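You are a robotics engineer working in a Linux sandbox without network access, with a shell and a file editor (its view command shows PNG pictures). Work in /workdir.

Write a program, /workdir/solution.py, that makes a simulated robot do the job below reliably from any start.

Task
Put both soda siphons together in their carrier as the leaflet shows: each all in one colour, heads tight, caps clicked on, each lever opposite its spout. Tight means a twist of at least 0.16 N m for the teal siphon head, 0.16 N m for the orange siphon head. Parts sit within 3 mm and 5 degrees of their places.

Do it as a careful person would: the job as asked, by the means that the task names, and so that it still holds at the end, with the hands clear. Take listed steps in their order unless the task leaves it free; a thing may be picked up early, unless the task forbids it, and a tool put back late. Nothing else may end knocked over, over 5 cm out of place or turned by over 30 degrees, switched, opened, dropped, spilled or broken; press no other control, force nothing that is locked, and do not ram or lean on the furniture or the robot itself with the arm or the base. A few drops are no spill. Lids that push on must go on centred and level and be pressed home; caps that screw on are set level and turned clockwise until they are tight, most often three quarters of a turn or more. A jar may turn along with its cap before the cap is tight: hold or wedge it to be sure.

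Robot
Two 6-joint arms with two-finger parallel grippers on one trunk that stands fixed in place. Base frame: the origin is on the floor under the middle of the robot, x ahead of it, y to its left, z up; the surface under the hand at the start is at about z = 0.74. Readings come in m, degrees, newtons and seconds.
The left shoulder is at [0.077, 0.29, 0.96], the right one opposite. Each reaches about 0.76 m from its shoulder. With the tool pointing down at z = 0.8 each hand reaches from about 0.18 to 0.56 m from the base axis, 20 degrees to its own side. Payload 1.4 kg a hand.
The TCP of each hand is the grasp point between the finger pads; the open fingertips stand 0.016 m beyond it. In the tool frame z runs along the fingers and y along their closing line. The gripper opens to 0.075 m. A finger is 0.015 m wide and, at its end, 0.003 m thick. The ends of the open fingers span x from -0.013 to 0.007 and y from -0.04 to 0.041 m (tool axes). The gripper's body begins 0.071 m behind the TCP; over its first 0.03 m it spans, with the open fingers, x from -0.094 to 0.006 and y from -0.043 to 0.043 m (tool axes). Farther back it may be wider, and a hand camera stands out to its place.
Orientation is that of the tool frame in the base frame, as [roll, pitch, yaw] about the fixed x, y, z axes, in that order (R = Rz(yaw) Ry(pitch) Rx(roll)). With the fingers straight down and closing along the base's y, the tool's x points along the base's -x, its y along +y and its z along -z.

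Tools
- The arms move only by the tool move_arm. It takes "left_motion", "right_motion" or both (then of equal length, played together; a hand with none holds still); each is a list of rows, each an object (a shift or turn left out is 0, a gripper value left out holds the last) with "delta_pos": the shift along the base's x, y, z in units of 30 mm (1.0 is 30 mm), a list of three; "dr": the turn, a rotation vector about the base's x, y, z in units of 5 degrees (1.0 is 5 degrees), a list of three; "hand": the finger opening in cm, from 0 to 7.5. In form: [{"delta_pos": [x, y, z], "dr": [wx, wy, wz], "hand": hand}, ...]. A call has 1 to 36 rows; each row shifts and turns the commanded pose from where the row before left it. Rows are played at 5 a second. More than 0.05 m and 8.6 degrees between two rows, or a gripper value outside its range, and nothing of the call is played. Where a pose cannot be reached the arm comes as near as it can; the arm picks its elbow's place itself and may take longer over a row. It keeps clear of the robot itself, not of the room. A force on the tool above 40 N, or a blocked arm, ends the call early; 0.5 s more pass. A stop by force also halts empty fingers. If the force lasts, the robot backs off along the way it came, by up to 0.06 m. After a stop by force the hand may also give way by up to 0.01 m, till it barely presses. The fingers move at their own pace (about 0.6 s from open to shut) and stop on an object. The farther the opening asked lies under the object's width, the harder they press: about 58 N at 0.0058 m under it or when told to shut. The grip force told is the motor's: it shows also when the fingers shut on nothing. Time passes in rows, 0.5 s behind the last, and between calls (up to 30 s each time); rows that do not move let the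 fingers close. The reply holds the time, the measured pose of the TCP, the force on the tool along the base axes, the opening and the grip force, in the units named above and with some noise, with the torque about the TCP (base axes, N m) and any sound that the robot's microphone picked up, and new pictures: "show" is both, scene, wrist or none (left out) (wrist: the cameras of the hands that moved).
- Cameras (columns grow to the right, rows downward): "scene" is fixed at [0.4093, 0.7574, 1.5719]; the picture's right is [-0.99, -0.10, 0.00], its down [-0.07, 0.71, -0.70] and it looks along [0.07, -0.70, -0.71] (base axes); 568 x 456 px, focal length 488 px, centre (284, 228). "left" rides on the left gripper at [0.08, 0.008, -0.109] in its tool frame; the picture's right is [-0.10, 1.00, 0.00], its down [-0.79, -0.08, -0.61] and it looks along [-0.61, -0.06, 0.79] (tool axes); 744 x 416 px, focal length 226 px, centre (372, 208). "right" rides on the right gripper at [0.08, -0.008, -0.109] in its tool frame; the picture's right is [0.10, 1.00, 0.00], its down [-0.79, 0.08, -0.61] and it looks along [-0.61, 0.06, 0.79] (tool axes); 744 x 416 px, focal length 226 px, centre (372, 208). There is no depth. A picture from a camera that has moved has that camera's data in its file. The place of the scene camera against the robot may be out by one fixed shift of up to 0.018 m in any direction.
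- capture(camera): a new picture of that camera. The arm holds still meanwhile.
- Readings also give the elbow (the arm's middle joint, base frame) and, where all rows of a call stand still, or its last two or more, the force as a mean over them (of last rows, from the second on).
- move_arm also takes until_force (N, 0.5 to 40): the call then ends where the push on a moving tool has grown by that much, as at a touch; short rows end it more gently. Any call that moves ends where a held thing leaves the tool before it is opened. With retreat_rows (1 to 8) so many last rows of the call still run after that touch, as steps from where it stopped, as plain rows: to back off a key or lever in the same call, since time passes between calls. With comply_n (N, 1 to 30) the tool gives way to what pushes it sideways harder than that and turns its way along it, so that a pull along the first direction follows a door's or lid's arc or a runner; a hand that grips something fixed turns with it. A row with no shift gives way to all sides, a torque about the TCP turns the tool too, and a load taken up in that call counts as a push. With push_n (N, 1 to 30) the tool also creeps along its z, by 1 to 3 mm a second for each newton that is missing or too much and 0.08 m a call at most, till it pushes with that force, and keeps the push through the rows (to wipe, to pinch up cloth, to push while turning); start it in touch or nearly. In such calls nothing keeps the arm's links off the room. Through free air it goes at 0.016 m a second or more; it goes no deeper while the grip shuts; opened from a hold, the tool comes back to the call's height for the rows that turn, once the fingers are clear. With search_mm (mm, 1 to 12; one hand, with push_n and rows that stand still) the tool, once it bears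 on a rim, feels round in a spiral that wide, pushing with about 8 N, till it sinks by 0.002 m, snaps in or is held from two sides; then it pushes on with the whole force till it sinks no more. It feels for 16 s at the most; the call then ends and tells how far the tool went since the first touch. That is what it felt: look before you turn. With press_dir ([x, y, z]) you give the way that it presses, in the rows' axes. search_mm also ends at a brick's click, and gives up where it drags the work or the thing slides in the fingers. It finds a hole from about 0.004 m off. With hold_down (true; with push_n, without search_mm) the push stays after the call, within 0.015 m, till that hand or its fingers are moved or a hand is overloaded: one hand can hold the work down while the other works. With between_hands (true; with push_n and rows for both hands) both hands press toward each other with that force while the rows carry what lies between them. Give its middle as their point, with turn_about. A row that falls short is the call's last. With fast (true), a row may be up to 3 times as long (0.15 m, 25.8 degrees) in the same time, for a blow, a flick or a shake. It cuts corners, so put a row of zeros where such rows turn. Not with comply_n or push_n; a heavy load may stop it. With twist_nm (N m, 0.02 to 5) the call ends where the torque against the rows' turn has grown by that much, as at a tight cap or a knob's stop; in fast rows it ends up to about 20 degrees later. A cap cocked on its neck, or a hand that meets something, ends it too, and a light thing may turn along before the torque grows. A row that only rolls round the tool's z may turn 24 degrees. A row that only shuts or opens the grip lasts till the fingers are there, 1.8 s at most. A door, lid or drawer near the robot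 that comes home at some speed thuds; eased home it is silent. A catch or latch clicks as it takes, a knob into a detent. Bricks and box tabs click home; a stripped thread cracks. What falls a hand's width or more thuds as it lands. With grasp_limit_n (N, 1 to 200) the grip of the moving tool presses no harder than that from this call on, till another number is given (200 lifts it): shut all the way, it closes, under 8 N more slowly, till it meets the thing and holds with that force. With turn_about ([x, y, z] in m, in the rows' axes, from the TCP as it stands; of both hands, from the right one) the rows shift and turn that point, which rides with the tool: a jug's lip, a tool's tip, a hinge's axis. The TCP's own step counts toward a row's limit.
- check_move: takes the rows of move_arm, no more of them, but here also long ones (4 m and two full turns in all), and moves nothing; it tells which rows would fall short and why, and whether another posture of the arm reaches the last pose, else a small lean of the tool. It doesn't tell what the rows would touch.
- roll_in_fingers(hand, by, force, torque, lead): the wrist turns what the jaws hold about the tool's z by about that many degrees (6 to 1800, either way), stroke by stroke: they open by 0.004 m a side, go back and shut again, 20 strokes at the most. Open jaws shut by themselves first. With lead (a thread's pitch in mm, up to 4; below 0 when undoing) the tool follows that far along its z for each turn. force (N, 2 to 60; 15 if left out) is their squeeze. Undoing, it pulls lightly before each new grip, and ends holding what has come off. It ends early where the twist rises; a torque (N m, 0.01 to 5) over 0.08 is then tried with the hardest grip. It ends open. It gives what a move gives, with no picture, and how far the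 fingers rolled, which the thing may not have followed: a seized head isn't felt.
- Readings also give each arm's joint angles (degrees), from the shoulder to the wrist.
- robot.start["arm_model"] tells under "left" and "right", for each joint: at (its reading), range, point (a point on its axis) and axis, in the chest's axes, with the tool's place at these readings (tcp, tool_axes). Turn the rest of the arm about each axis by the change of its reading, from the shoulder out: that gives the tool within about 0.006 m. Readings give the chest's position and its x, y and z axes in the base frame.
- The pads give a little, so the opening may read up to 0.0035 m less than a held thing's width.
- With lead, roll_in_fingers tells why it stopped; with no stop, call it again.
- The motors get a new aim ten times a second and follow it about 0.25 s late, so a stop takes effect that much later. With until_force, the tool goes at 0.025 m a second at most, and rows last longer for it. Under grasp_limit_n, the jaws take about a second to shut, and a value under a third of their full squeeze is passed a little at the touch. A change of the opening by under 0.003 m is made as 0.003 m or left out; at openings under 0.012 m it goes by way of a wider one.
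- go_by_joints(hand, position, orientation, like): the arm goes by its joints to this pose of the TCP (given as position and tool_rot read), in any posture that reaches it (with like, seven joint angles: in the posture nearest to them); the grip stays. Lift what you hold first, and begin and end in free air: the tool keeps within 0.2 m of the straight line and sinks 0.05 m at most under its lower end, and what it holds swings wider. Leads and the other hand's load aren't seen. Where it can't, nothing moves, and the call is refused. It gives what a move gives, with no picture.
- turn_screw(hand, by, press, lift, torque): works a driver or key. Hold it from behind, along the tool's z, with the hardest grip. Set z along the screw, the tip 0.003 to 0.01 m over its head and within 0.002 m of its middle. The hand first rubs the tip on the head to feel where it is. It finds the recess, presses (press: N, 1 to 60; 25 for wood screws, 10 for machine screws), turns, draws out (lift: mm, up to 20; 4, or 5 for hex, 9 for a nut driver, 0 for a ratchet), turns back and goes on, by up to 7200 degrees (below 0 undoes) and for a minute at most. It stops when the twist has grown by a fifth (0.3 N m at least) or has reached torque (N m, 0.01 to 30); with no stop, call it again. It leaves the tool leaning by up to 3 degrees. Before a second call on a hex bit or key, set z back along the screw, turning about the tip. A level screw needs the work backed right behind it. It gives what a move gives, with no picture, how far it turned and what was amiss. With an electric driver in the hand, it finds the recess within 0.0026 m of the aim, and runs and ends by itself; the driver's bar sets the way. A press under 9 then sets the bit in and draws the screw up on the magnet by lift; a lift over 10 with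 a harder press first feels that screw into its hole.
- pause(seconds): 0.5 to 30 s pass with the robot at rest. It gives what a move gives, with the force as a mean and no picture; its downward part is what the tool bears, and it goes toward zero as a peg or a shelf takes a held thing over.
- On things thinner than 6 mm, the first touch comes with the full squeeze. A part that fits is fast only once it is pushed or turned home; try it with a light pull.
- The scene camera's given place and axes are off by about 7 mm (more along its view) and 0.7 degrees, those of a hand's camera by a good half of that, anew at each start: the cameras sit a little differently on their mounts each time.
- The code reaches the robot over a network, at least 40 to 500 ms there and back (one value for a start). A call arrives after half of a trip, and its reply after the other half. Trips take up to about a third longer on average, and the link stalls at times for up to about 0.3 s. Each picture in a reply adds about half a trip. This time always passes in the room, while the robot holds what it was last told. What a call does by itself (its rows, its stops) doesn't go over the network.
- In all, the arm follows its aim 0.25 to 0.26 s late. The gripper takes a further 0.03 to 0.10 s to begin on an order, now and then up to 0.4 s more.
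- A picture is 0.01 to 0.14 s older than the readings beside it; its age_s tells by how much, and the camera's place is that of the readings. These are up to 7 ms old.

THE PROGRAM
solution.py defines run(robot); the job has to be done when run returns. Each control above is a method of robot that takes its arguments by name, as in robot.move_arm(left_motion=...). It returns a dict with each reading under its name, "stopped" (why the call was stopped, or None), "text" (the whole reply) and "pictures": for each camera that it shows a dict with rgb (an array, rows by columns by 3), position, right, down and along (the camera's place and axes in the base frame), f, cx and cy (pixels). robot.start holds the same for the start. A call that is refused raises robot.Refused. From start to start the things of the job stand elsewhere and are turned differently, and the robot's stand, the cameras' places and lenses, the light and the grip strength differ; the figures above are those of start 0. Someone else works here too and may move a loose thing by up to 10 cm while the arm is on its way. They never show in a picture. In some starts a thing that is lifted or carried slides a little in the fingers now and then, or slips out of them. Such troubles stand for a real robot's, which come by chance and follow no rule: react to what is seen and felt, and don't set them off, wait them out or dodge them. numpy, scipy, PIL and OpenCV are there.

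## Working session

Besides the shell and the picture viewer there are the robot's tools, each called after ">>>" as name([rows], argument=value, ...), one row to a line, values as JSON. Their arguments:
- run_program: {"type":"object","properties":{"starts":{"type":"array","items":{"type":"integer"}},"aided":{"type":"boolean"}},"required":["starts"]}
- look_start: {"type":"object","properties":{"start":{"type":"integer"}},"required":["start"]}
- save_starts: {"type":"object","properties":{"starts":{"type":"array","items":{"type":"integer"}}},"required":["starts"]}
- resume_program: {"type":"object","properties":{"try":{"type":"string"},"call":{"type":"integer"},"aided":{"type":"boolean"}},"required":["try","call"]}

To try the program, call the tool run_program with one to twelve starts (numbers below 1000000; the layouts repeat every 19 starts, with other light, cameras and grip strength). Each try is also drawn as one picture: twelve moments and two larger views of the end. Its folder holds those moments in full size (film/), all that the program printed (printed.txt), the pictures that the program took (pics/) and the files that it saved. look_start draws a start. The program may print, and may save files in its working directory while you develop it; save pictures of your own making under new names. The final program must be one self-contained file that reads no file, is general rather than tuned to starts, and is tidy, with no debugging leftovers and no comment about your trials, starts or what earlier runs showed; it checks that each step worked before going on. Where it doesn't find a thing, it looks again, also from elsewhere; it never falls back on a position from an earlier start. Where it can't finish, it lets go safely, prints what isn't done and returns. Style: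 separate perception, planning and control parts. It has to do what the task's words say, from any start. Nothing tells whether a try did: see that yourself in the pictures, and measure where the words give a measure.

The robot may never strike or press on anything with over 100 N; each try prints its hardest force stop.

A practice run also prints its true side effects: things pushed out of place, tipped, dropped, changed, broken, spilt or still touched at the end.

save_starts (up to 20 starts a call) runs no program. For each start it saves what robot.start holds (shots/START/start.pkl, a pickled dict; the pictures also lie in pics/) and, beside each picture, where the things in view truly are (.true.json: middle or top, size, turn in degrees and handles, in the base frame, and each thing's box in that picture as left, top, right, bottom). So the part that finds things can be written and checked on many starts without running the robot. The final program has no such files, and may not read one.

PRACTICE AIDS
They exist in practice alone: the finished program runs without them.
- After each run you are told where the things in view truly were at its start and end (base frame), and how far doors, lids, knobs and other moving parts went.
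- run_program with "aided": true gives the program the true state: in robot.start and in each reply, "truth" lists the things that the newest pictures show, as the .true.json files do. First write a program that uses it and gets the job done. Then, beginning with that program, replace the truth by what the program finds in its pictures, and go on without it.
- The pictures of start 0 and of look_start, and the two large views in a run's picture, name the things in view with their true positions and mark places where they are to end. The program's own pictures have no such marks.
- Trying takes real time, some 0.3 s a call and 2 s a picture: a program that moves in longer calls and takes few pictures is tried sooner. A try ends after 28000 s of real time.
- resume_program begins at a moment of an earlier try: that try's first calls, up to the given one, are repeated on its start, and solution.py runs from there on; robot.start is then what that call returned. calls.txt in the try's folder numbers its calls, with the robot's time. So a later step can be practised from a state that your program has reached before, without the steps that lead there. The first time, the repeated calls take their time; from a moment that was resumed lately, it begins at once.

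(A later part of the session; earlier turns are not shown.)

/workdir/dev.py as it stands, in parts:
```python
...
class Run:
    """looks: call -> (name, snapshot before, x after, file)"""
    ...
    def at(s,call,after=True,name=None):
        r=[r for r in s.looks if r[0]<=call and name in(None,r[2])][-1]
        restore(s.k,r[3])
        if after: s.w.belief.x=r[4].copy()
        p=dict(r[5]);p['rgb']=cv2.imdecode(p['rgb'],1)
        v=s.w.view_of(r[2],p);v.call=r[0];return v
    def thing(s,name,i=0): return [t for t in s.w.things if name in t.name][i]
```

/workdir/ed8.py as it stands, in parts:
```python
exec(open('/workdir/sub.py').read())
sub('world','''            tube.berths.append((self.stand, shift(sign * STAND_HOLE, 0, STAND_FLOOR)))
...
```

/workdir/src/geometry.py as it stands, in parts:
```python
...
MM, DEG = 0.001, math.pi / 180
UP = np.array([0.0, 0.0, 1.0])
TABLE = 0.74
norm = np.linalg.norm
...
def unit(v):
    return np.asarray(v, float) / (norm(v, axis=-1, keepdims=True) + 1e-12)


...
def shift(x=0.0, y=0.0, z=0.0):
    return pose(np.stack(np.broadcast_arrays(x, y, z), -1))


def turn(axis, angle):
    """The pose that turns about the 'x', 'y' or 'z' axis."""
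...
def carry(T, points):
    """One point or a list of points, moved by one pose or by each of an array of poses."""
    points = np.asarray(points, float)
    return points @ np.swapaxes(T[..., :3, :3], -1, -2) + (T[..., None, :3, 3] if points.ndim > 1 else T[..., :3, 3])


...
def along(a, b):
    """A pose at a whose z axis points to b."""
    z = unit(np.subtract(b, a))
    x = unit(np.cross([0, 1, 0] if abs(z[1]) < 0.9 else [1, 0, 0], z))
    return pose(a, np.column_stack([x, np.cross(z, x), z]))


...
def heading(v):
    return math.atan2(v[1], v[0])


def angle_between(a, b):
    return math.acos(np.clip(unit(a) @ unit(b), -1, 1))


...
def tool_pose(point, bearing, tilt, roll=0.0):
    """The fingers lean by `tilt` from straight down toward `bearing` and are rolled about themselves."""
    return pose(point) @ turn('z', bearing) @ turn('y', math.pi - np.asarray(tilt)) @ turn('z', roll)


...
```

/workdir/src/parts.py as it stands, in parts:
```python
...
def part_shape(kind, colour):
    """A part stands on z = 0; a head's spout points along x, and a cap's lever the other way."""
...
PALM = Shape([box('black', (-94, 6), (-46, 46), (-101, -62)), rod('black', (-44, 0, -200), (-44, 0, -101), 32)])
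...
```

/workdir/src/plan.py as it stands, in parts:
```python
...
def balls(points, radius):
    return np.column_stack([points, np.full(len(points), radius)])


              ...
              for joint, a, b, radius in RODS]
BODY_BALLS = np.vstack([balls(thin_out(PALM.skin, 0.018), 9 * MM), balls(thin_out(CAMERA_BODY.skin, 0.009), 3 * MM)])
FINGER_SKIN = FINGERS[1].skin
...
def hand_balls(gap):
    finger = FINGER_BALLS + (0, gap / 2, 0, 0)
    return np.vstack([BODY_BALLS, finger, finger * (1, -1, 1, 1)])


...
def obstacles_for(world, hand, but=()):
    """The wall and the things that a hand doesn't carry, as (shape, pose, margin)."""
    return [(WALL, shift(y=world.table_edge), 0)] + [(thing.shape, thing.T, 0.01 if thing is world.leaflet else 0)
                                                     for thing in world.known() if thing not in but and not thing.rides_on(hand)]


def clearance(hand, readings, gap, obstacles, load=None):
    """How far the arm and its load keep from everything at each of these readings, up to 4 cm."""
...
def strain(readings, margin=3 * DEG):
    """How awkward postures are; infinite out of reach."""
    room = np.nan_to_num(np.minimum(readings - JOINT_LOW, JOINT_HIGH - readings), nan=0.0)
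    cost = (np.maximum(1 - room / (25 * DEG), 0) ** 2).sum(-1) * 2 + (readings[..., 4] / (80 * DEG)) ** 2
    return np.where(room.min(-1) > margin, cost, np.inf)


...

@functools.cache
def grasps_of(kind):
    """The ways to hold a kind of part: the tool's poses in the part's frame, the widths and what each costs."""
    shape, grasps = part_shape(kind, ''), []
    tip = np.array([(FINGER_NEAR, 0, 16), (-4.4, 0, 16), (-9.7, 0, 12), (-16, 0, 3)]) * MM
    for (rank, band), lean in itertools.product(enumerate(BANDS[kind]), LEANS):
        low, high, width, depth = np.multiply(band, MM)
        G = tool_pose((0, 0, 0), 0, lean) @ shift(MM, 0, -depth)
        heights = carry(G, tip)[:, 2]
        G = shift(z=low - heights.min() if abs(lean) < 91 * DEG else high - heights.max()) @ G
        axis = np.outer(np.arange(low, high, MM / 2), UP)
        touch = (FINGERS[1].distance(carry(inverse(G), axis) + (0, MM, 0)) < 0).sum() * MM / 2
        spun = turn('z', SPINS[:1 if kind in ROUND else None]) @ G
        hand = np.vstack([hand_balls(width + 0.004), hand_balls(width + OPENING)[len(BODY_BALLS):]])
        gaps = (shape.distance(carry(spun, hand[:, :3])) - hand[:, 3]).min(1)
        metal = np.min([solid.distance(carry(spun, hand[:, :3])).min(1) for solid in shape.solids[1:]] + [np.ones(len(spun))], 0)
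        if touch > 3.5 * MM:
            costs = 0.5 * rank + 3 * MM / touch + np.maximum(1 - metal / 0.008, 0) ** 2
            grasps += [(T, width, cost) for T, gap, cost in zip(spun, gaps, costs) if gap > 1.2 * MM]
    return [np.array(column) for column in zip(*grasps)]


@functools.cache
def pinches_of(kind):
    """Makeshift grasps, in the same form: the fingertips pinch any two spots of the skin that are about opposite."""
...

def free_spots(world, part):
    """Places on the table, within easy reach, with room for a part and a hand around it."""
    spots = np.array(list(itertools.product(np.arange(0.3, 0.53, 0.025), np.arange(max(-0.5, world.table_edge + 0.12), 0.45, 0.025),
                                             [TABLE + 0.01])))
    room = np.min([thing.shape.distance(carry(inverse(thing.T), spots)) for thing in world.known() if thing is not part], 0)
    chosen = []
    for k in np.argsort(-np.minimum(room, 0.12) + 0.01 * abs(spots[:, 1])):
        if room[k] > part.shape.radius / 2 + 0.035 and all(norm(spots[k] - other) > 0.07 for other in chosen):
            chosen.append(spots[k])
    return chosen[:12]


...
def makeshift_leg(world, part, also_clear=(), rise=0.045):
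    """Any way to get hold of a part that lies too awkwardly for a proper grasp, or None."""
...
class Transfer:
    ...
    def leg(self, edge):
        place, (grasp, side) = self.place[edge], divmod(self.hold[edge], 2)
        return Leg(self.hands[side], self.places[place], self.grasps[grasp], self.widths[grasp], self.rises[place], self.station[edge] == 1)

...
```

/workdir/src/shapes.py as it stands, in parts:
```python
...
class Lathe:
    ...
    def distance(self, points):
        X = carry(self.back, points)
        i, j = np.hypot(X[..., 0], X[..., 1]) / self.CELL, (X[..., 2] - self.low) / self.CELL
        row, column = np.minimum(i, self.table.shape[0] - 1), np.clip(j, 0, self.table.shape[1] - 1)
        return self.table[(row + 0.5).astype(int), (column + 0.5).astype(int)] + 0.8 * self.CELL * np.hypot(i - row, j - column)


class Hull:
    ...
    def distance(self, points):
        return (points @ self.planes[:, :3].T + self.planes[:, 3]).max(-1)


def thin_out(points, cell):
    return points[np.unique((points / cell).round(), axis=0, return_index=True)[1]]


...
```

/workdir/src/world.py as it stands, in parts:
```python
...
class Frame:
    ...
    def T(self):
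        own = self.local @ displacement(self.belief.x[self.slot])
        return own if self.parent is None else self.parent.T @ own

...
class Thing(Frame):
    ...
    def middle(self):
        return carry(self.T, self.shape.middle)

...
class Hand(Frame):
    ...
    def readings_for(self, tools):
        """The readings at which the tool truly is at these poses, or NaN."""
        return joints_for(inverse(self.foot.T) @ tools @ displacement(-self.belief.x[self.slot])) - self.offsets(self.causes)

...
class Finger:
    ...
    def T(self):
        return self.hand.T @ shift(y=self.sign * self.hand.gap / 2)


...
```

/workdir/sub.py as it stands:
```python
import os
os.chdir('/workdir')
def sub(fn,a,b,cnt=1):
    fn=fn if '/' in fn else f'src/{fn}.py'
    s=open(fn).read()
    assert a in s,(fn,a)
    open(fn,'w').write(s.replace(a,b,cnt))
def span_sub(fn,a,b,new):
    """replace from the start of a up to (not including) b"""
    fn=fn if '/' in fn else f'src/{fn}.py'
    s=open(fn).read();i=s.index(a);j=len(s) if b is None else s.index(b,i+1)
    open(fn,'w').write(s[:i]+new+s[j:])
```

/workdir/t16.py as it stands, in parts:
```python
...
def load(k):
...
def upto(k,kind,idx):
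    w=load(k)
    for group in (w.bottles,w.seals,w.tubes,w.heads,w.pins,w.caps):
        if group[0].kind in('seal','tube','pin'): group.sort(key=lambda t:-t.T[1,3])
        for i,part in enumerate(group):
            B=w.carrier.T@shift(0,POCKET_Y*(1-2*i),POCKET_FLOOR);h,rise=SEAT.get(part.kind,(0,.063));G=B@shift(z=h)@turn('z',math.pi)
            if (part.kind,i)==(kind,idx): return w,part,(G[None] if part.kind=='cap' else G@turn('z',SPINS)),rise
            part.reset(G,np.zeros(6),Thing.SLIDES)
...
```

View /workdir/v/a.png

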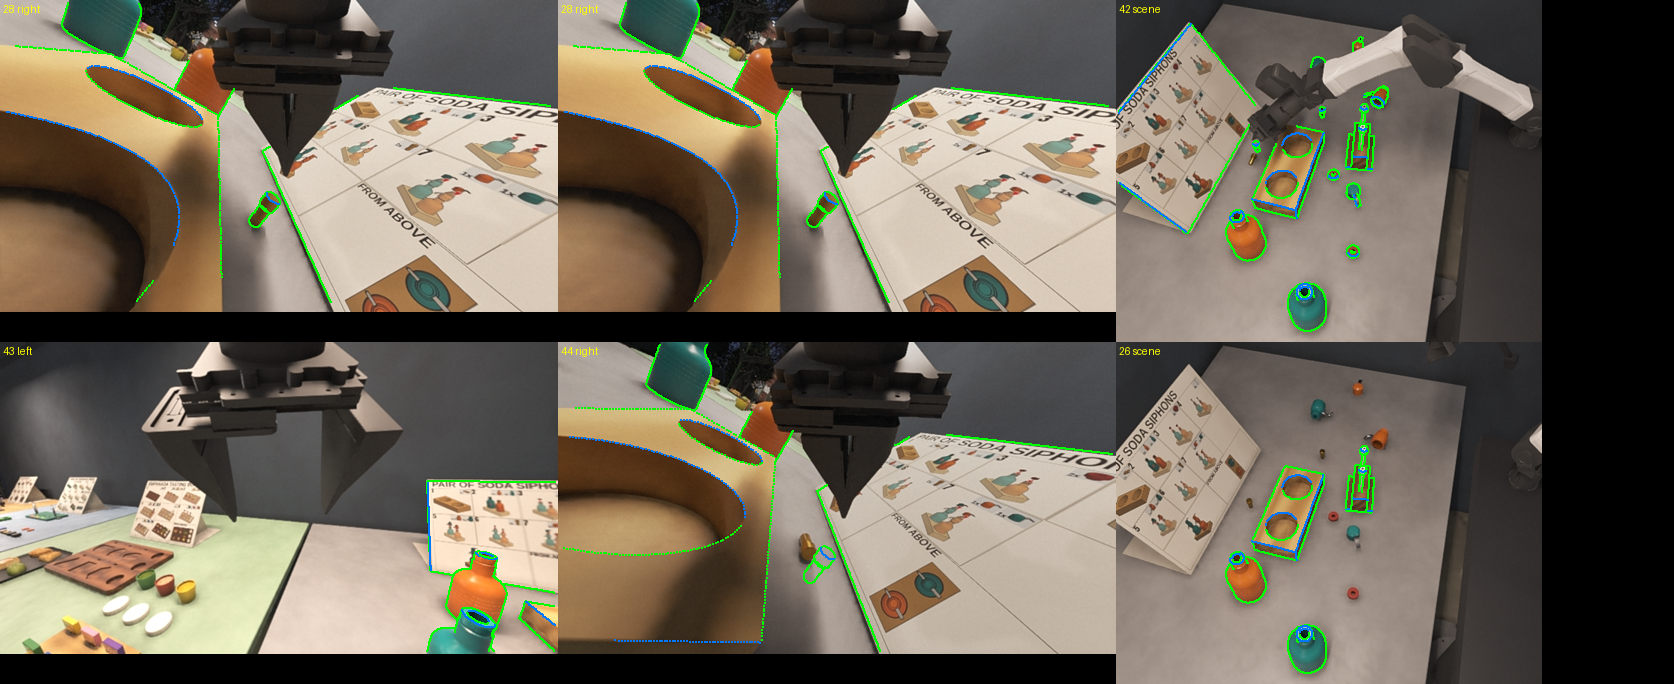

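```bash
cd /workdir; cat t16.py | head -30; cat > t49.py <<'EOF'
exec(open('/workdir/dev.py').read())
def explore(run,call,name,i,zs,width):
    r=Run(run);r.at(call);w=r.w;part=r.thing(name,i);print(run,part.name,part.T[:3,3],'lever',heading(-part.T[:2,0])/DEG)
    obs=obstacles_for(w,None,[part]);res=[]
    for hand in w.hands.values():
        b0=heading(part.T[:3,3]-hand.foot.T[:3,3])
        B,L,R,Z,D=np.array(list(itertools.product(range(-40,41,8),range(20,91,4),range(-120,121,8),zs,(8,12,15)))).T.astype(float)
        tools=tool_pose(part.T[:3,3]+Z[:,None]*MM*UP,b0+B*DEG,L*DEG,R*DEG)@shift(MM,0,-D*MM)
        q=hand.readings_for(tools);ok=np.nonzero(np.isfinite(strain(q,2*DEG)))[0]
        sk=hand_balls(width+0.008);low=((tools[ok,2,:3]@sk[:,:3].T)-sk[:,3]).min(1)+tools[ok,2,3]-TABLE;ok=ok[low>0.001]
        for batch in np.array_split(ok,1+len(ok)//300):
            if len(batch):
                c=clearance(hand,q[batch],width+0.008,obs)
                res+=[(abs(math.degrees(math.asin(tools[k,2,1]))),hand.side,B[k],L[k],R[k],Z[k],D[k],round(cc/MM,1),np.round(q[k]/DEG)) for k,cc in zip(batch,c) if cc>0.002]
    res.sort(key=lambda x:x[0]);print(len(res))
    for z in zs:
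        for x in [x for x in res if x[5]==z][:3]: print('  slant %.0f'%x[0],*x[1:])
explore('027_start37',28,'pin',0,(22,26,30),0.018)
explore('027_start33',28,'orange cap',0,(12,16,20,24),0.038)
EOF
python3 t49.py
```

```text
exec(open('/workdir/dev.py').read())
SEAT={'seal':(.148,.035),'tube':(.033,.155),'head':(.145,.05),'pin':(.181,.045),'cap':(.1913,.05)}
def load(k):
    st=pickle.load(open(f'shots/{k}/start.pkl','rb'));TR={}
    for n in('scene','left','right'):
        for t in json.load(open(f'shots/{k}/pics/000_{n}.true.json'))['things']: TR[t['name'],tuple(t['centre'])]=t
    w=World(st);seed(w,TR.values())
    if not w.leaflet.found:
        V=[w.view_of(n,st['pictures'][n]) for n in w.cameras]
        for v in V: w.remember(v)
        w.leaflet.reset(Finder(w,V).leaflet_pose(),np.zeros(6),Thing.SLIDES)
    return w
def upto(k,kind,idx):
    w=load(k)
    for group in (w.bottles,w.seals,w.tubes,w.heads,w.pins,w.caps):
        if group[0].kind in('seal','tube','pin'): group.sort(key=lambda t:-t.T[1,3])
        for i,part in enumerate(group):
            B=w.carrier.T@shift(0,POCKET_Y*(1-2*i),POCKET_FLOOR);h,rise=SEAT.get(part.kind,(0,.063));G=B@shift(z=h)@turn('z',math.pi)
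            if (part.kind,i)==(kind,idx): return w,part,(G[None] if part.kind=='cap' else G@turn('z',SPINS)),rise
            part.reset(G,np.zeros(6),Thing.SLIDES)
def why(T,station,n=6):
    w=T.world;E=np.nonzero(T.station==station)[0];print('  station',station,len(E),'edges');res=[]
    for e in E[np.argsort(T.cost[E])][:150]:
        leg=T.leg(e);R=leg.hand.readings_for(shift(z=np.linspace(0.004,leg.rise,4))@leg.tool)
        c={t.name:clearance(leg.hand,R,leg.width+OPENING,[(t.shape,t.T,0.01 if t is w.leaflet else 0)]).min() for t in w.known() if t is not T.part}
        c['room']=clearance(leg.hand,R,leg.width+OPENING,[]).min()-1e-6;c['self']=clearance(leg.hand,R,leg.width+OPENING,[(T.part.shape,leg.place,-0.003)]).min()
        m=min(c,key=c.get);res.append((c[m],m,leg))
    for c,m,leg in sorted(res,key=lambda r:-r[0])[:n]: print(f'    {c/MM:.1f} {m}',leg.hand.side,f'lean {math.degrees(math.acos(-leg.grasp[2,2])):.0f} tilt {angle_between(leg.tool[:3,2],-UP)/DEG:.0f} bearing {heading(leg.tool[:2,2])/DEG:.0f}',np.round(leg.hand.readings_for(leg.tool)/DEG))
if __name__=='__main__':
  for k,kind,i,s in ((3,'cap',1,1),(10,'cap',0,1),(3,'head',1,0),(13,'head',1,0),(14,'cap',1,0),(5,'cap',0,0),(8,'head',1,0),(18,'pin',0,0)):
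027_start37 brass pin [ 0.72 -0.12  0.74] lever 179.9834587432749
32
  slant 36 right -16.0 36.0 96.0 30.0 12.0 2.9 [  14.   80.   32.   35.  -10. -110.]
  slant 36 right -16.0 36.0 96.0 30.0 15.0 5.3 [  14.   79.   34.   34.  -10. -110.]
  slant 36 right -8.0 36.0 96.0 30.0 15.0 5.3 [  12.   80.   31.   35.   -4. -102.]
027_start33 orange cap [ 0.74 -0.52  0.74] lever 54.56234645208634
172
  slant 27 right -24.0 60.0 32.0 24.0 15.0 4.7 [-15.  85.  32.   5. -23. -51.]
  slant 27 right -16.0 60.0 32.0 24.0 12.0 3.2 [-17.  83.  36.   0. -15. -45.]
  slant 27 right -16.0 60.0 32.0 24.0 15.0 4.7 [-17.  82.  39.  -1. -15. -45.]
```

>>> save_starts(starts=[56,75,94,113,132,151,170,52,71,90,109,128,147,166,41,60,79,46,51,54])

```text
shots/56: start.pkl, pics/000_scene.true.json, pics/000_right.true.json, pics/000_left.true.json
shots/75: start.pkl, pics/000_scene.true.json, pics/000_right.true.json, pics/000_left.true.json
shots/94: start.pkl, pics/000_scene.true.json, pics/000_right.true.json, pics/000_left.true.json
shots/113: start.pkl, pics/000_scene.true.json, pics/000_right.true.json, pics/000_left.true.json
shots/132: start.pkl, pics/000_scene.true.json, pics/000_right.true.json, pics/000_left.true.json
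shots/151: start.pkl, pics/000_scene.true.json, pics/000_right.true.json, pics/000_left.true.json
shots/170: start.pkl, pics/000_scene.true.json, pics/000_right.true.json, pics/000_left.true.json
shots/52: start.pkl, pics/000_scene.true.json, pics/000_right.true.json, pics/000_left.true.json
shots/71: start.pkl, pics/000_scene.true.json, pics/000_right.true.json, pics/000_left.true.json
shots/90: start.pkl, pics/000_scene.true.json, pics/000_right.true.json, pics/000_left.true.json
shots/109: start.pkl, pics/000_scene.true.json, pics/000_right.true.json, pics/000_left.true.json
shots/128: start.pkl, pics/000_scene.true.json, pics/000_right.true.json, pics/000_left.true.json
shots/147: start.pkl, pics/000_scene.true.json, pics/000_right.true.json, pics/000_left.true.json
shots/166: start.pkl, pics/000_scene.true.json, pics/000_right.true.json, pics/000_left.true.json
shots/41: start.pkl, pics/000_scene.true.json, pics/000_right.true.json, pics/000_left.true.json
shots/60: start.pkl, pics/000_scene.true.json, pics/000_right.true.json, pics/000_left.true.json
shots/79: start.pkl, pics/000_scene.true.json, pics/000_right.true.json, pics/000_left.true.json
shots/46: start.pkl, pics/000_scene.true.json, pics/000_right.true.json, pics/000_left.true.json
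shots/51: start.pkl, pics/000_scene.true.json, pics/000_right.true.json, pics/000_left.true.json
shots/54: start.pkl, pics/000_scene.true.json, pics/000_right.true.json, pics/000_left.true.json
```

```bash
cd /workdir; python3 - <<'EOF'
import json,numpy as np
for ks in ([18,56,75,94,113,132,151,170],[14,52,71,90,109,128,147,166],[3,41,60,79]):
    for k in ks:
        T={}
        for n in('scene','left','right'):
            for t in json.load(open(f'shots/{k}/pics/000_{n}.true.json'))['things']: T[t['name'],tuple(t['centre'])]=t
        far=sorted(((min(np.hypot(t['centre'][0]-.06,abs(t['centre'][1])-.3),9),t['name'],t['centre'][:2],t['yaw']) for t in T.values() if t['name'].split()[-1] in('pin','cap','head','seal')),reverse=True)[0]
        print(k,f'{far[0]:.3f}',*far[1:],[t['centre'][:2] for t in T.values() if 'carrier' in t['name']])
EOF
```

```text
18 0.676 brass valve pin [0.713, -0.127] -14.0 [[0.6, -0.13]]
56 0.676 brass valve pin [0.713, -0.127] -14.0 [[0.6, -0.13]]
75 0.676 brass valve pin [0.713, -0.127] -14.0 [[0.6, -0.13]]
94 0.676 brass valve pin [0.713, -0.127] -14.0 [[0.6, -0.13]]
113 0.676 brass valve pin [0.713, -0.127] -14.0 [[0.6, -0.13]]
132 0.676 brass valve pin [0.713, -0.127] -14.0 [[0.6, -0.13]]
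151 0.676 brass valve pin [0.713, -0.127] -14.0 [[0.6, -0.13]]
170 0.676 brass valve pin [0.713, -0.127] -14.0 []
14 0.732 orange lever cap [0.761, -0.51] -36.0 [[0.6, -0.13]]
52 0.732 orange lever cap [0.761, -0.51] -36.0 [[0.6, -0.13]]
71 0.732 orange lever cap [0.761, -0.51] -36.0 [[0.6, -0.13]]
90 0.732 orange lever cap [0.761, -0.51] -36.0 [[0.6, -0.13]]
109 0.732 orange lever cap [0.761, -0.51] -36.0 [[0.6, -0.13]]
128 0.732 orange lever cap [0.761, -0.51] -36.0 [[0.6, -0.13]]
147 0.731 orange lever cap [0.761, -0.509] -36.0 [[0.6, -0.13]]
166 0.732 orange lever cap [0.761, -0.51] -36.0 [[0.6, -0.13]]
3 0.729 orange siphon head [0.778, -0.176] 141.0 [[0.6, 0.07]]
41 0.729 orange siphon head [0.778, -0.176] 141.0 []
60 0.729 orange siphon head [0.778, -0.176] 141.0 [[0.6, 0.07]]
79 0.729 orange siphon head [0.778, -0.176] 141.0 [[0.6, 0.07]]
```

```bash
cd /workdir; cat src/shapes.py; cat t37.py t34.py
```

```text
# ======================================================================================
# Models: shapes
# ======================================================================================
# A solid has edges (both ends, and the normals of the two faces that meet there), points
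# on its skin, convex pieces that make up its silhouette, and a signed distance.

class Lathe:
    """A solid of revolution; the profile runs anticlockwise through (radius, height) in mm."""
    CELL = 0.4 * MM

    def __init__(self, colour, profile, place=np.eye(4), sides=48):
        self.colour, self.back = colour, inverse(place)
        starts = np.array(profile, float) * MM
        ends = np.roll(starts, -1, 0)
        normals = unit((ends - starts)[:, ::-1] * [1, -1])
        step = 2 * math.pi / sides
        round_ = np.arange(sides) * step

        def spin(v, angles):
            return np.column_stack([v[0] * np.cos(angles), v[0] * np.sin(angles), np.full(len(angles), v[1])])

        edges, skin, self.pieces = [], [], []
        for a, b, normal, before in zip(starts, ends, normals, np.roll(normals, 1, 0)):
            if max(a[0], b[0]) == 0:
                continue
            cuts = np.linspace(a, b, 2 + int(norm(b - a) / 0.012))
            edges += [[spin(s, round_), spin(e, round_), spin(normal, round_ - step / 2), spin(normal, round_ + step / 2)]
                      for s, e in zip(cuts, cuts[1:])]
            if a[0] > 0:
                edges.append([spin(a, round_), spin(a, round_ + step), spin(before, round_ + step / 2), spin(normal, round_ + step / 2)])
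            skin += [spin(s, np.linspace(0, 2 * math.pi, max(2, int(s[0] * 1300)))[1:])
                     for s in np.linspace(a, b, 2 + int(norm(b - a) / 0.006))[:-1]]
            if b[1] > a[1]:
                self.pieces.append(carry(place, np.vstack([spin(a, round_[::2]), spin(b, round_[::2])])))
        edges = np.concatenate(edges, 1)
        self.edges = np.concatenate([carry(place, edges[:2]), edges[2:] @ place[:3, :3].T])
        self.skin = carry(place, np.vstack(skin))
        self.low = starts[:, 1].min() - 0.03
        self.table = self.tabulate(starts, ends)

    def tabulate(self, starts, ends):
        r, z = np.meshgrid(np.arange(1e-7, starts[:, 0].max() + 0.03, self.CELL),
                           np.arange(self.low + 1e-7, starts[:, 1].max() + 0.03, self.CELL), indexing='ij')
        grid = np.stack([r, z], -1)
        gap, inside = np.full(r.shape, 9.0), np.zeros(r.shape, bool)
        for a, b in zip(starts, ends):
            if max(a[0], b[0]) > 0:
                t = np.clip((grid - a) @ (b - a) / ((b - a) @ (b - a)), 0, 1)
                gap = np.minimum(gap, norm(grid - a - t[..., None] * (b - a), axis=-1))
                if a[1] != b[1]:
                    inside ^= ((a[1] > z) != (b[1] > z)) & (r < a[0] + (z - a[1]) * (b[0] - a[0]) / (b[1] - a[1]))
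        return np.where(inside, -gap, gap)

    def distance(self, points):
        X = carry(self.back, points)
        i, j = np.hypot(X[..., 0], X[..., 1]) / self.CELL, (X[..., 2] - self.low) / self.CELL
        row, column = np.minimum(i, self.table.shape[0] - 1), np.clip(j, 0, self.table.shape[1] - 1)
        return self.table[(row + 0.5).astype(int), (column + 0.5).astype(int)] + 0.8 * self.CELL * np.hypot(i - row, j - column)


class Hull:
    """A convex solid, given by its corners in mm."""

    def __init__(self, colour, corners, place=np.eye(4)):
        corners = carry(place, np.array(corners, float) * MM)
        hull = ConvexHull(corners)
        self.colour, self.pieces = colour, [corners]
        self.planes = np.unique(hull.equations.round(6), axis=0)
        edges, skin = [], []
        for i, (face, neighbours) in enumerate(zip(hull.simplices, hull.neighbors)):
            n = 1 + min(int(norm(corners[face] - corners[np.roll(face, 1)], axis=1).max() / 0.005), 110)
            skin += [corners[face].T @ [u, v, n - u - v] / n for u in range(n + 1) for v in range(n + 1 - u)]
            for k, j in enumerate(neighbours):
                n1, n2 = hull.equations[[i, j], :3]
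                if j > i and n1 @ n2 < 0.99999:
                    a, b = corners[np.delete(face, k)]
                    cuts = np.linspace(a, b, 2 + int(norm(b - a) / 0.012))
                    edges += [[s, e, n1, n2] for s, e in zip(cuts, cuts[1:])]
        self.edges = np.array(edges).transpose(1, 0, 2)
        self.skin = np.vstack([corners, thin_out(np.array(skin), 0.004)])

    def distance(self, points):
        return (points @ self.planes[:, :3].T + self.planes[:, 3]).max(-1)


def thin_out(points, cell):
    return points[np.unique((points / cell).round(), axis=0, return_index=True)[1]]


def box(colour, xs, ys, zs, place=np.eye(4)):
    return Hull(colour, list(itertools.product(xs, ys, zs)), place)


def rod(colour, a, b, radius):
    length = norm(np.subtract(b, a))
    return Lathe(colour, [(0, 0), (radius, 0), (radius, length), (0, length)], along(np.multiply(a, MM), np.multiply(b, MM)), 16)


class Shape:
    """Solids, less hollows that are open at the top."""

    def __init__(self, solids, hollows=()):
        self.solids, self.hollows = solids, hollows
        edges = []
        for solid in solids:
            middles = solid.edges[:2].mean(0)
            buried = [other.distance(middles) < 0.2 * MM for other in solids if other is not solid]
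            edges.append(solid.edges[:, ~np.any(buried, 0)] if buried else solid.edges)
        for hollow in hollows:
            rim = hollow.edges[:, (hollow.edges[2, :, 2] > 0.99) ^ (hollow.edges[3, :, 2] > 0.99)]
            rim[2:, :, :2] *= -1
            edges.append(rim)
        self.edges = np.concatenate(edges, 1)
        self.colours = np.array([solid.colour for solid, own in zip([*solids, *hollows], edges) for _ in own[0]])
        skin = np.vstack([solid.skin for solid in solids])
        self.skin = skin[self.distance(skin) > -MM]
        self.middle = (self.skin.min(0) + self.skin.max(0)) / 2
        self.radius = norm(self.skin - self.middle, axis=1).max() + MM

    def distance(self, points):
        gap = np.min([solid.distance(points) for solid in self.solids], 0)
        for hollow in self.hollows:
            gap = np.maximum(gap, -hollow.distance(np.minimum(points, [9, 9, hollow.skin[:, 2].max() - 0.01])))
        return gap

    def hides(self, points, eye, margin=0.0):
        """Which of the points the shape hides from the eye, all in its own frame."""
        length, rays = norm(eye - points, axis=1), unit(eye - points)
        nearest = ((self.middle - points) * rays).sum(1)
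        chord = np.sqrt(np.maximum((self.radius + margin) ** 2 - norm(self.middle - points, axis=1) ** 2 + nearest ** 2, 0))
        t, end = np.maximum(nearest - chord, 0), np.minimum(nearest + chord, length)
        hidden = np.zeros(len(points), bool)
        todo = np.nonzero(t < end)[0]
        while len(todo):
            gap = self.distance(points[todo] + rays[todo] * t[todo, None]) - np.minimum(margin, 0.2 * t[todo])
            hidden[todo[gap < 0]] = True
            t[todo] += np.maximum(gap, 2 * MM)
            todo = todo[(gap >= 0) & (t[todo] < end[todo])]
        return hidden
exec(open('/workdir/t16.py').read().split('if __na'+'me__')[0])
for k in range(19):
    w=load(k);t0=time.time()
    siphons = [(part.shape, w.carrier.T @ shift(0, y, POCKET_FLOOR + z), 0) for y in (POCKET_Y, -POCKET_Y) for part, z in ((w.bottles[0], 0), (w.heads[0], Thread.SEAT))]
    out=[]
    for part in (*w.seals,*w.heads,*w.pins,*w.caps):
        if not part.found: continue
        leg=any_take(w,part,siphons)
        if leg is None:
            leg=any_take(w,part);out.append(part.name+':BLOCKED->'+('drag' if leg is None else 'makeshift' if leg.makeshift else 'proper'))
        elif leg.makeshift: out.append(part.name+':makeshift')
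    print(k,f'{time.time()-t0:.1f}s',out,flush=True)
exec(open('/workdir/t16.py').read().split('if __na'+'me__')[0])
def tell(w,part,tag):
    t0=time.time();r=find_drag(w,part);s=f'{tag} {part.name} {np.round(part.middle[:2],3)} {time.time()-t0:.1f}s '
    if r is None: print(s,'NONE');return
    leg,way=r;T=leg.tool
    print(s,leg.hand.side,f'tilt {angle_between(T[:3,2],-UP)/DEG:.0f} slant {math.degrees(math.asin(T[2,1])):.0f}','way',way/MM,'q',np.round(leg.hand.readings_for(T)/DEG))
    T0=part.T;part.put(pose(way)@T0);print('    after: take',Transfer(w,part,T0[None],(0.045,0.045)).easiest_take(),'makeshift',makeshift_leg(w,part) is not None);part.put(T0)
for k,kind,i in ((3,'head',1),(8,'head',1),(13,'head',1),(14,'cap',1),(18,'pin',0)):
    w,part,goals,rise=upto(k,kind,i);tell(w,part,k)
for run,c,name in (('026_start29',133,'seal'),('026_start31',445,'orange head')):
    r=Run(run);s=[x for x in r.R if x[1]=='step' and x[0]>=c][0]
    for a in s[3]['arms'].values(): a.pop('burden',0)
    restore(r.k,s[3])
    for p in r.w.things:
        if name in p.name and p.parent is None: tell(r.w,p,run)
```

```bash
cd /workdir; cat > ed9.py <<'EOF'
exec(open('/workdir/sub.py').read())
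sub('plan',"BODY_BALLS = np.vstack([balls(thin_out(PALM.skin, 0.018), 9 * MM),","BODY_BALLS = np.vstack([balls(thin_out(np.minimum(PALM.skin, (9, 9, -0.071)), 0.018), 9 * MM),")
span_sub('plan','@functools.cache\ndef pinches_of','def free_spots','''@functools.cache
def pinches_of(kind):
    """Makeshift grasps, in the same form: the fingertips pinch two spots of the skin that are about opposite."""
    shape = part_shape(kind, '')
    ends = []
    for solid in shape.solids:
        spots = thin_out(solid.skin, shape.radius / 14)
        normals = unit(np.column_stack([solid.distance(spots + step) - solid.distance(spots - step) for step in np.eye(3) * 1.2 * MM]))
        chords = spots[:, None] - spots
        square = (unit(chords) * normals[:, None]).sum(2)
        square, widths = np.minimum(square, square.T), norm(chords, axis=2)
        i, j = np.nonzero((square > 0.85) & (widths > 2.5 * MM) & (widths < 0.062))
        ends.append(np.column_stack([spots[i], spots[j], square[i, j]]))
    ends = np.vstack(ends)
    a, b, square = np.split(ends[np.argsort(-ends[:, 6])], [3, 6], 1)
    unlike = np.unique(np.hstack([(a + b) * 3 / shape.radius, unit(a - b) * 5]).round(), axis=0, return_index=True)[1]
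    middles, widths = (a + b)[unlike] / 2, norm(a - b, axis=1)[unlike]
    frames = np.array([along(middle, spot) for middle, spot in zip(middles, a[unlike])]) @ turn('x', math.pi / 2)
    costs = 10 * (1 - square[unlike, 0]) + norm(middles - shape.solids[0].skin.mean(0), axis=1) / shape.radius
    leans = turn('y', np.arange(0, 360, 4) * DEG) @ shift(MM, 0, -0.0115)
    return (frames[:, None] @ leans).reshape(-1, 4, 4), np.repeat(widths, len(leans)), np.repeat(costs, len(leans))


''')
EOF
python3 ed9.py; cat > t50.py <<'EOF'
exec(open('/workdir/t16.py').read().split('if __na'+'me__')[0])
def tell(w,part,tag):
    t0=time.time();leg=makeshift_leg(w,part);s=f'{tag} {part.name} {np.round(part.middle[:2],3)} {len(pinches_of(part.kind)[0])} {time.time()-t0:.1f}s {__import__("resource").getrusage(0).ru_maxrss // 1024}MB'
    if leg is None: print(s,'NONE');return
    T=leg.tool;c=carry(leg.grasp,(-MM,0,0.0115))
    print(s,leg.hand.side,f'tilt {angle_between(T[:3,2],-UP)/DEG:.0f} slant {math.degrees(math.asin(T[2,1])):.0f} width {leg.width/MM:.1f}','at',c/MM,'q',np.round(leg.hand.readings_for(T)/DEG),flush=True)
if __name__=='__main__':
  w=load(18);tell(w,max(w.pins,key=lambda p:p.T[0,3]),18)
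  r=Run('027_start37');r.at(28);tell(r.w,r.thing('pin',0),37)
  r=Run('027_start33');r.at(28);tell(r.w,r.thing('orange cap',0),33)
  for k,kind,i in ((14,'cap',1),(3,'head',1),(8,'head',1),(13,'head',1),(16,'cap',1),(16,'cap',0)):
    w,part,goals,rise=upto(k,kind,i);tell(w,part,k)
EOF
python3 t50.py
```

```text
18 brass pin [ 0.71 -0.13] 47880 0.6s 352MB right tilt 46 slant -17 width 16.1 at [-0.68 -1.17 28.53] q [14. 74. 43. 17. 11. 34.]
37 brass pin [ 0.72 -0.12] 47880 0.5s 554MB NONE
33 orange cap [ 0.75 -0.51] 205740 1.4s 1208MB NONE
14 orange cap [ 0.76 -0.51] 205740 1.1s 1213MB NONE
3 orange head [ 0.78 -0.18] 398700 4.2s 1990MB NONE
8 orange head [ 0.64 -0.01] 398700 1.7s 1990MB right tilt 53 slant 4 width 51.4 at [-0.55  1.17 15.45] q [19. 71. 53.  9. 29. 19.]
13 orange head [ 0.73 -0.19] 398700 1.2s 1990MB right tilt 58 slant 16 width 41.8 at [-0.24  3.85 25.75] q [  7.  72.  57.  -8.   5. -15.]
16 orange cap [ 0.64 -0.17] 205740 0.5s 1990MB right tilt 46 slant 0 width 33.2 at [ 1.86 -1.86 16.65] q [ 3. 69. 51. 32. 39. 51.]
16 teal cap [ 0.39 -0.03] 205740 0.5s 1990MB right tilt 2 slant 0 width 33.6 at [-0.    0.   16.65] q [ 37.  55.  72.  51.  -1. -23.]
```

```bash
cd /workdir; sed -n 1,75p src/geometry.py | grep -n -A8 "def carry\|def turn\|def shift\|def displacement\|def pose"
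```

```text
42:def pose(p=(0, 0, 0), R=np.eye(3)):
43-    """A 4 x 4 pose, or an array of them."""
44-    T = np.zeros(np.broadcast_shapes(np.shape(p)[:-1], np.shape(R)[:-2]) + (4, 4))
45-    T[..., :3, :3], T[..., :3, 3], T[..., 3, 3] = R, p, 1
46-    return T
47-
48-
49:def shift(x=0.0, y=0.0, z=0.0):
50-    return pose(np.stack(np.broadcast_arrays(x, y, z), -1))
51-
52-
53:def turn(axis, angle):
54-    """The pose that turns about the 'x', 'y' or 'z' axis."""
55-    i, j = {'x': (1, 2), 'y': (2, 0), 'z': (0, 1)}[axis]
56-    T = np.tile(np.eye(4), np.shape(angle) + (1, 1))
57-    T[..., i, i] = T[..., j, j] = np.cos(angle)
58-    T[..., j, i], T[..., i, j] = np.sin(angle), -np.sin(angle)
59-    return T
60-
61-
--
67:def carry(T, points):
68-    """One point or a list of points, moved by one pose or by each of an array of poses."""
69-    points = np.asarray(points, float)
70-    return points @ np.swapaxes(T[..., :3, :3], -1, -2) + (T[..., None, :3, 3] if points.ndim > 1 else T[..., :3, 3])
71-
72-
73:def displacement(twist):
74-    return pose(twist[:3], Rotation.from_rotvec(twist[3:]).as_matrix())
75-
```

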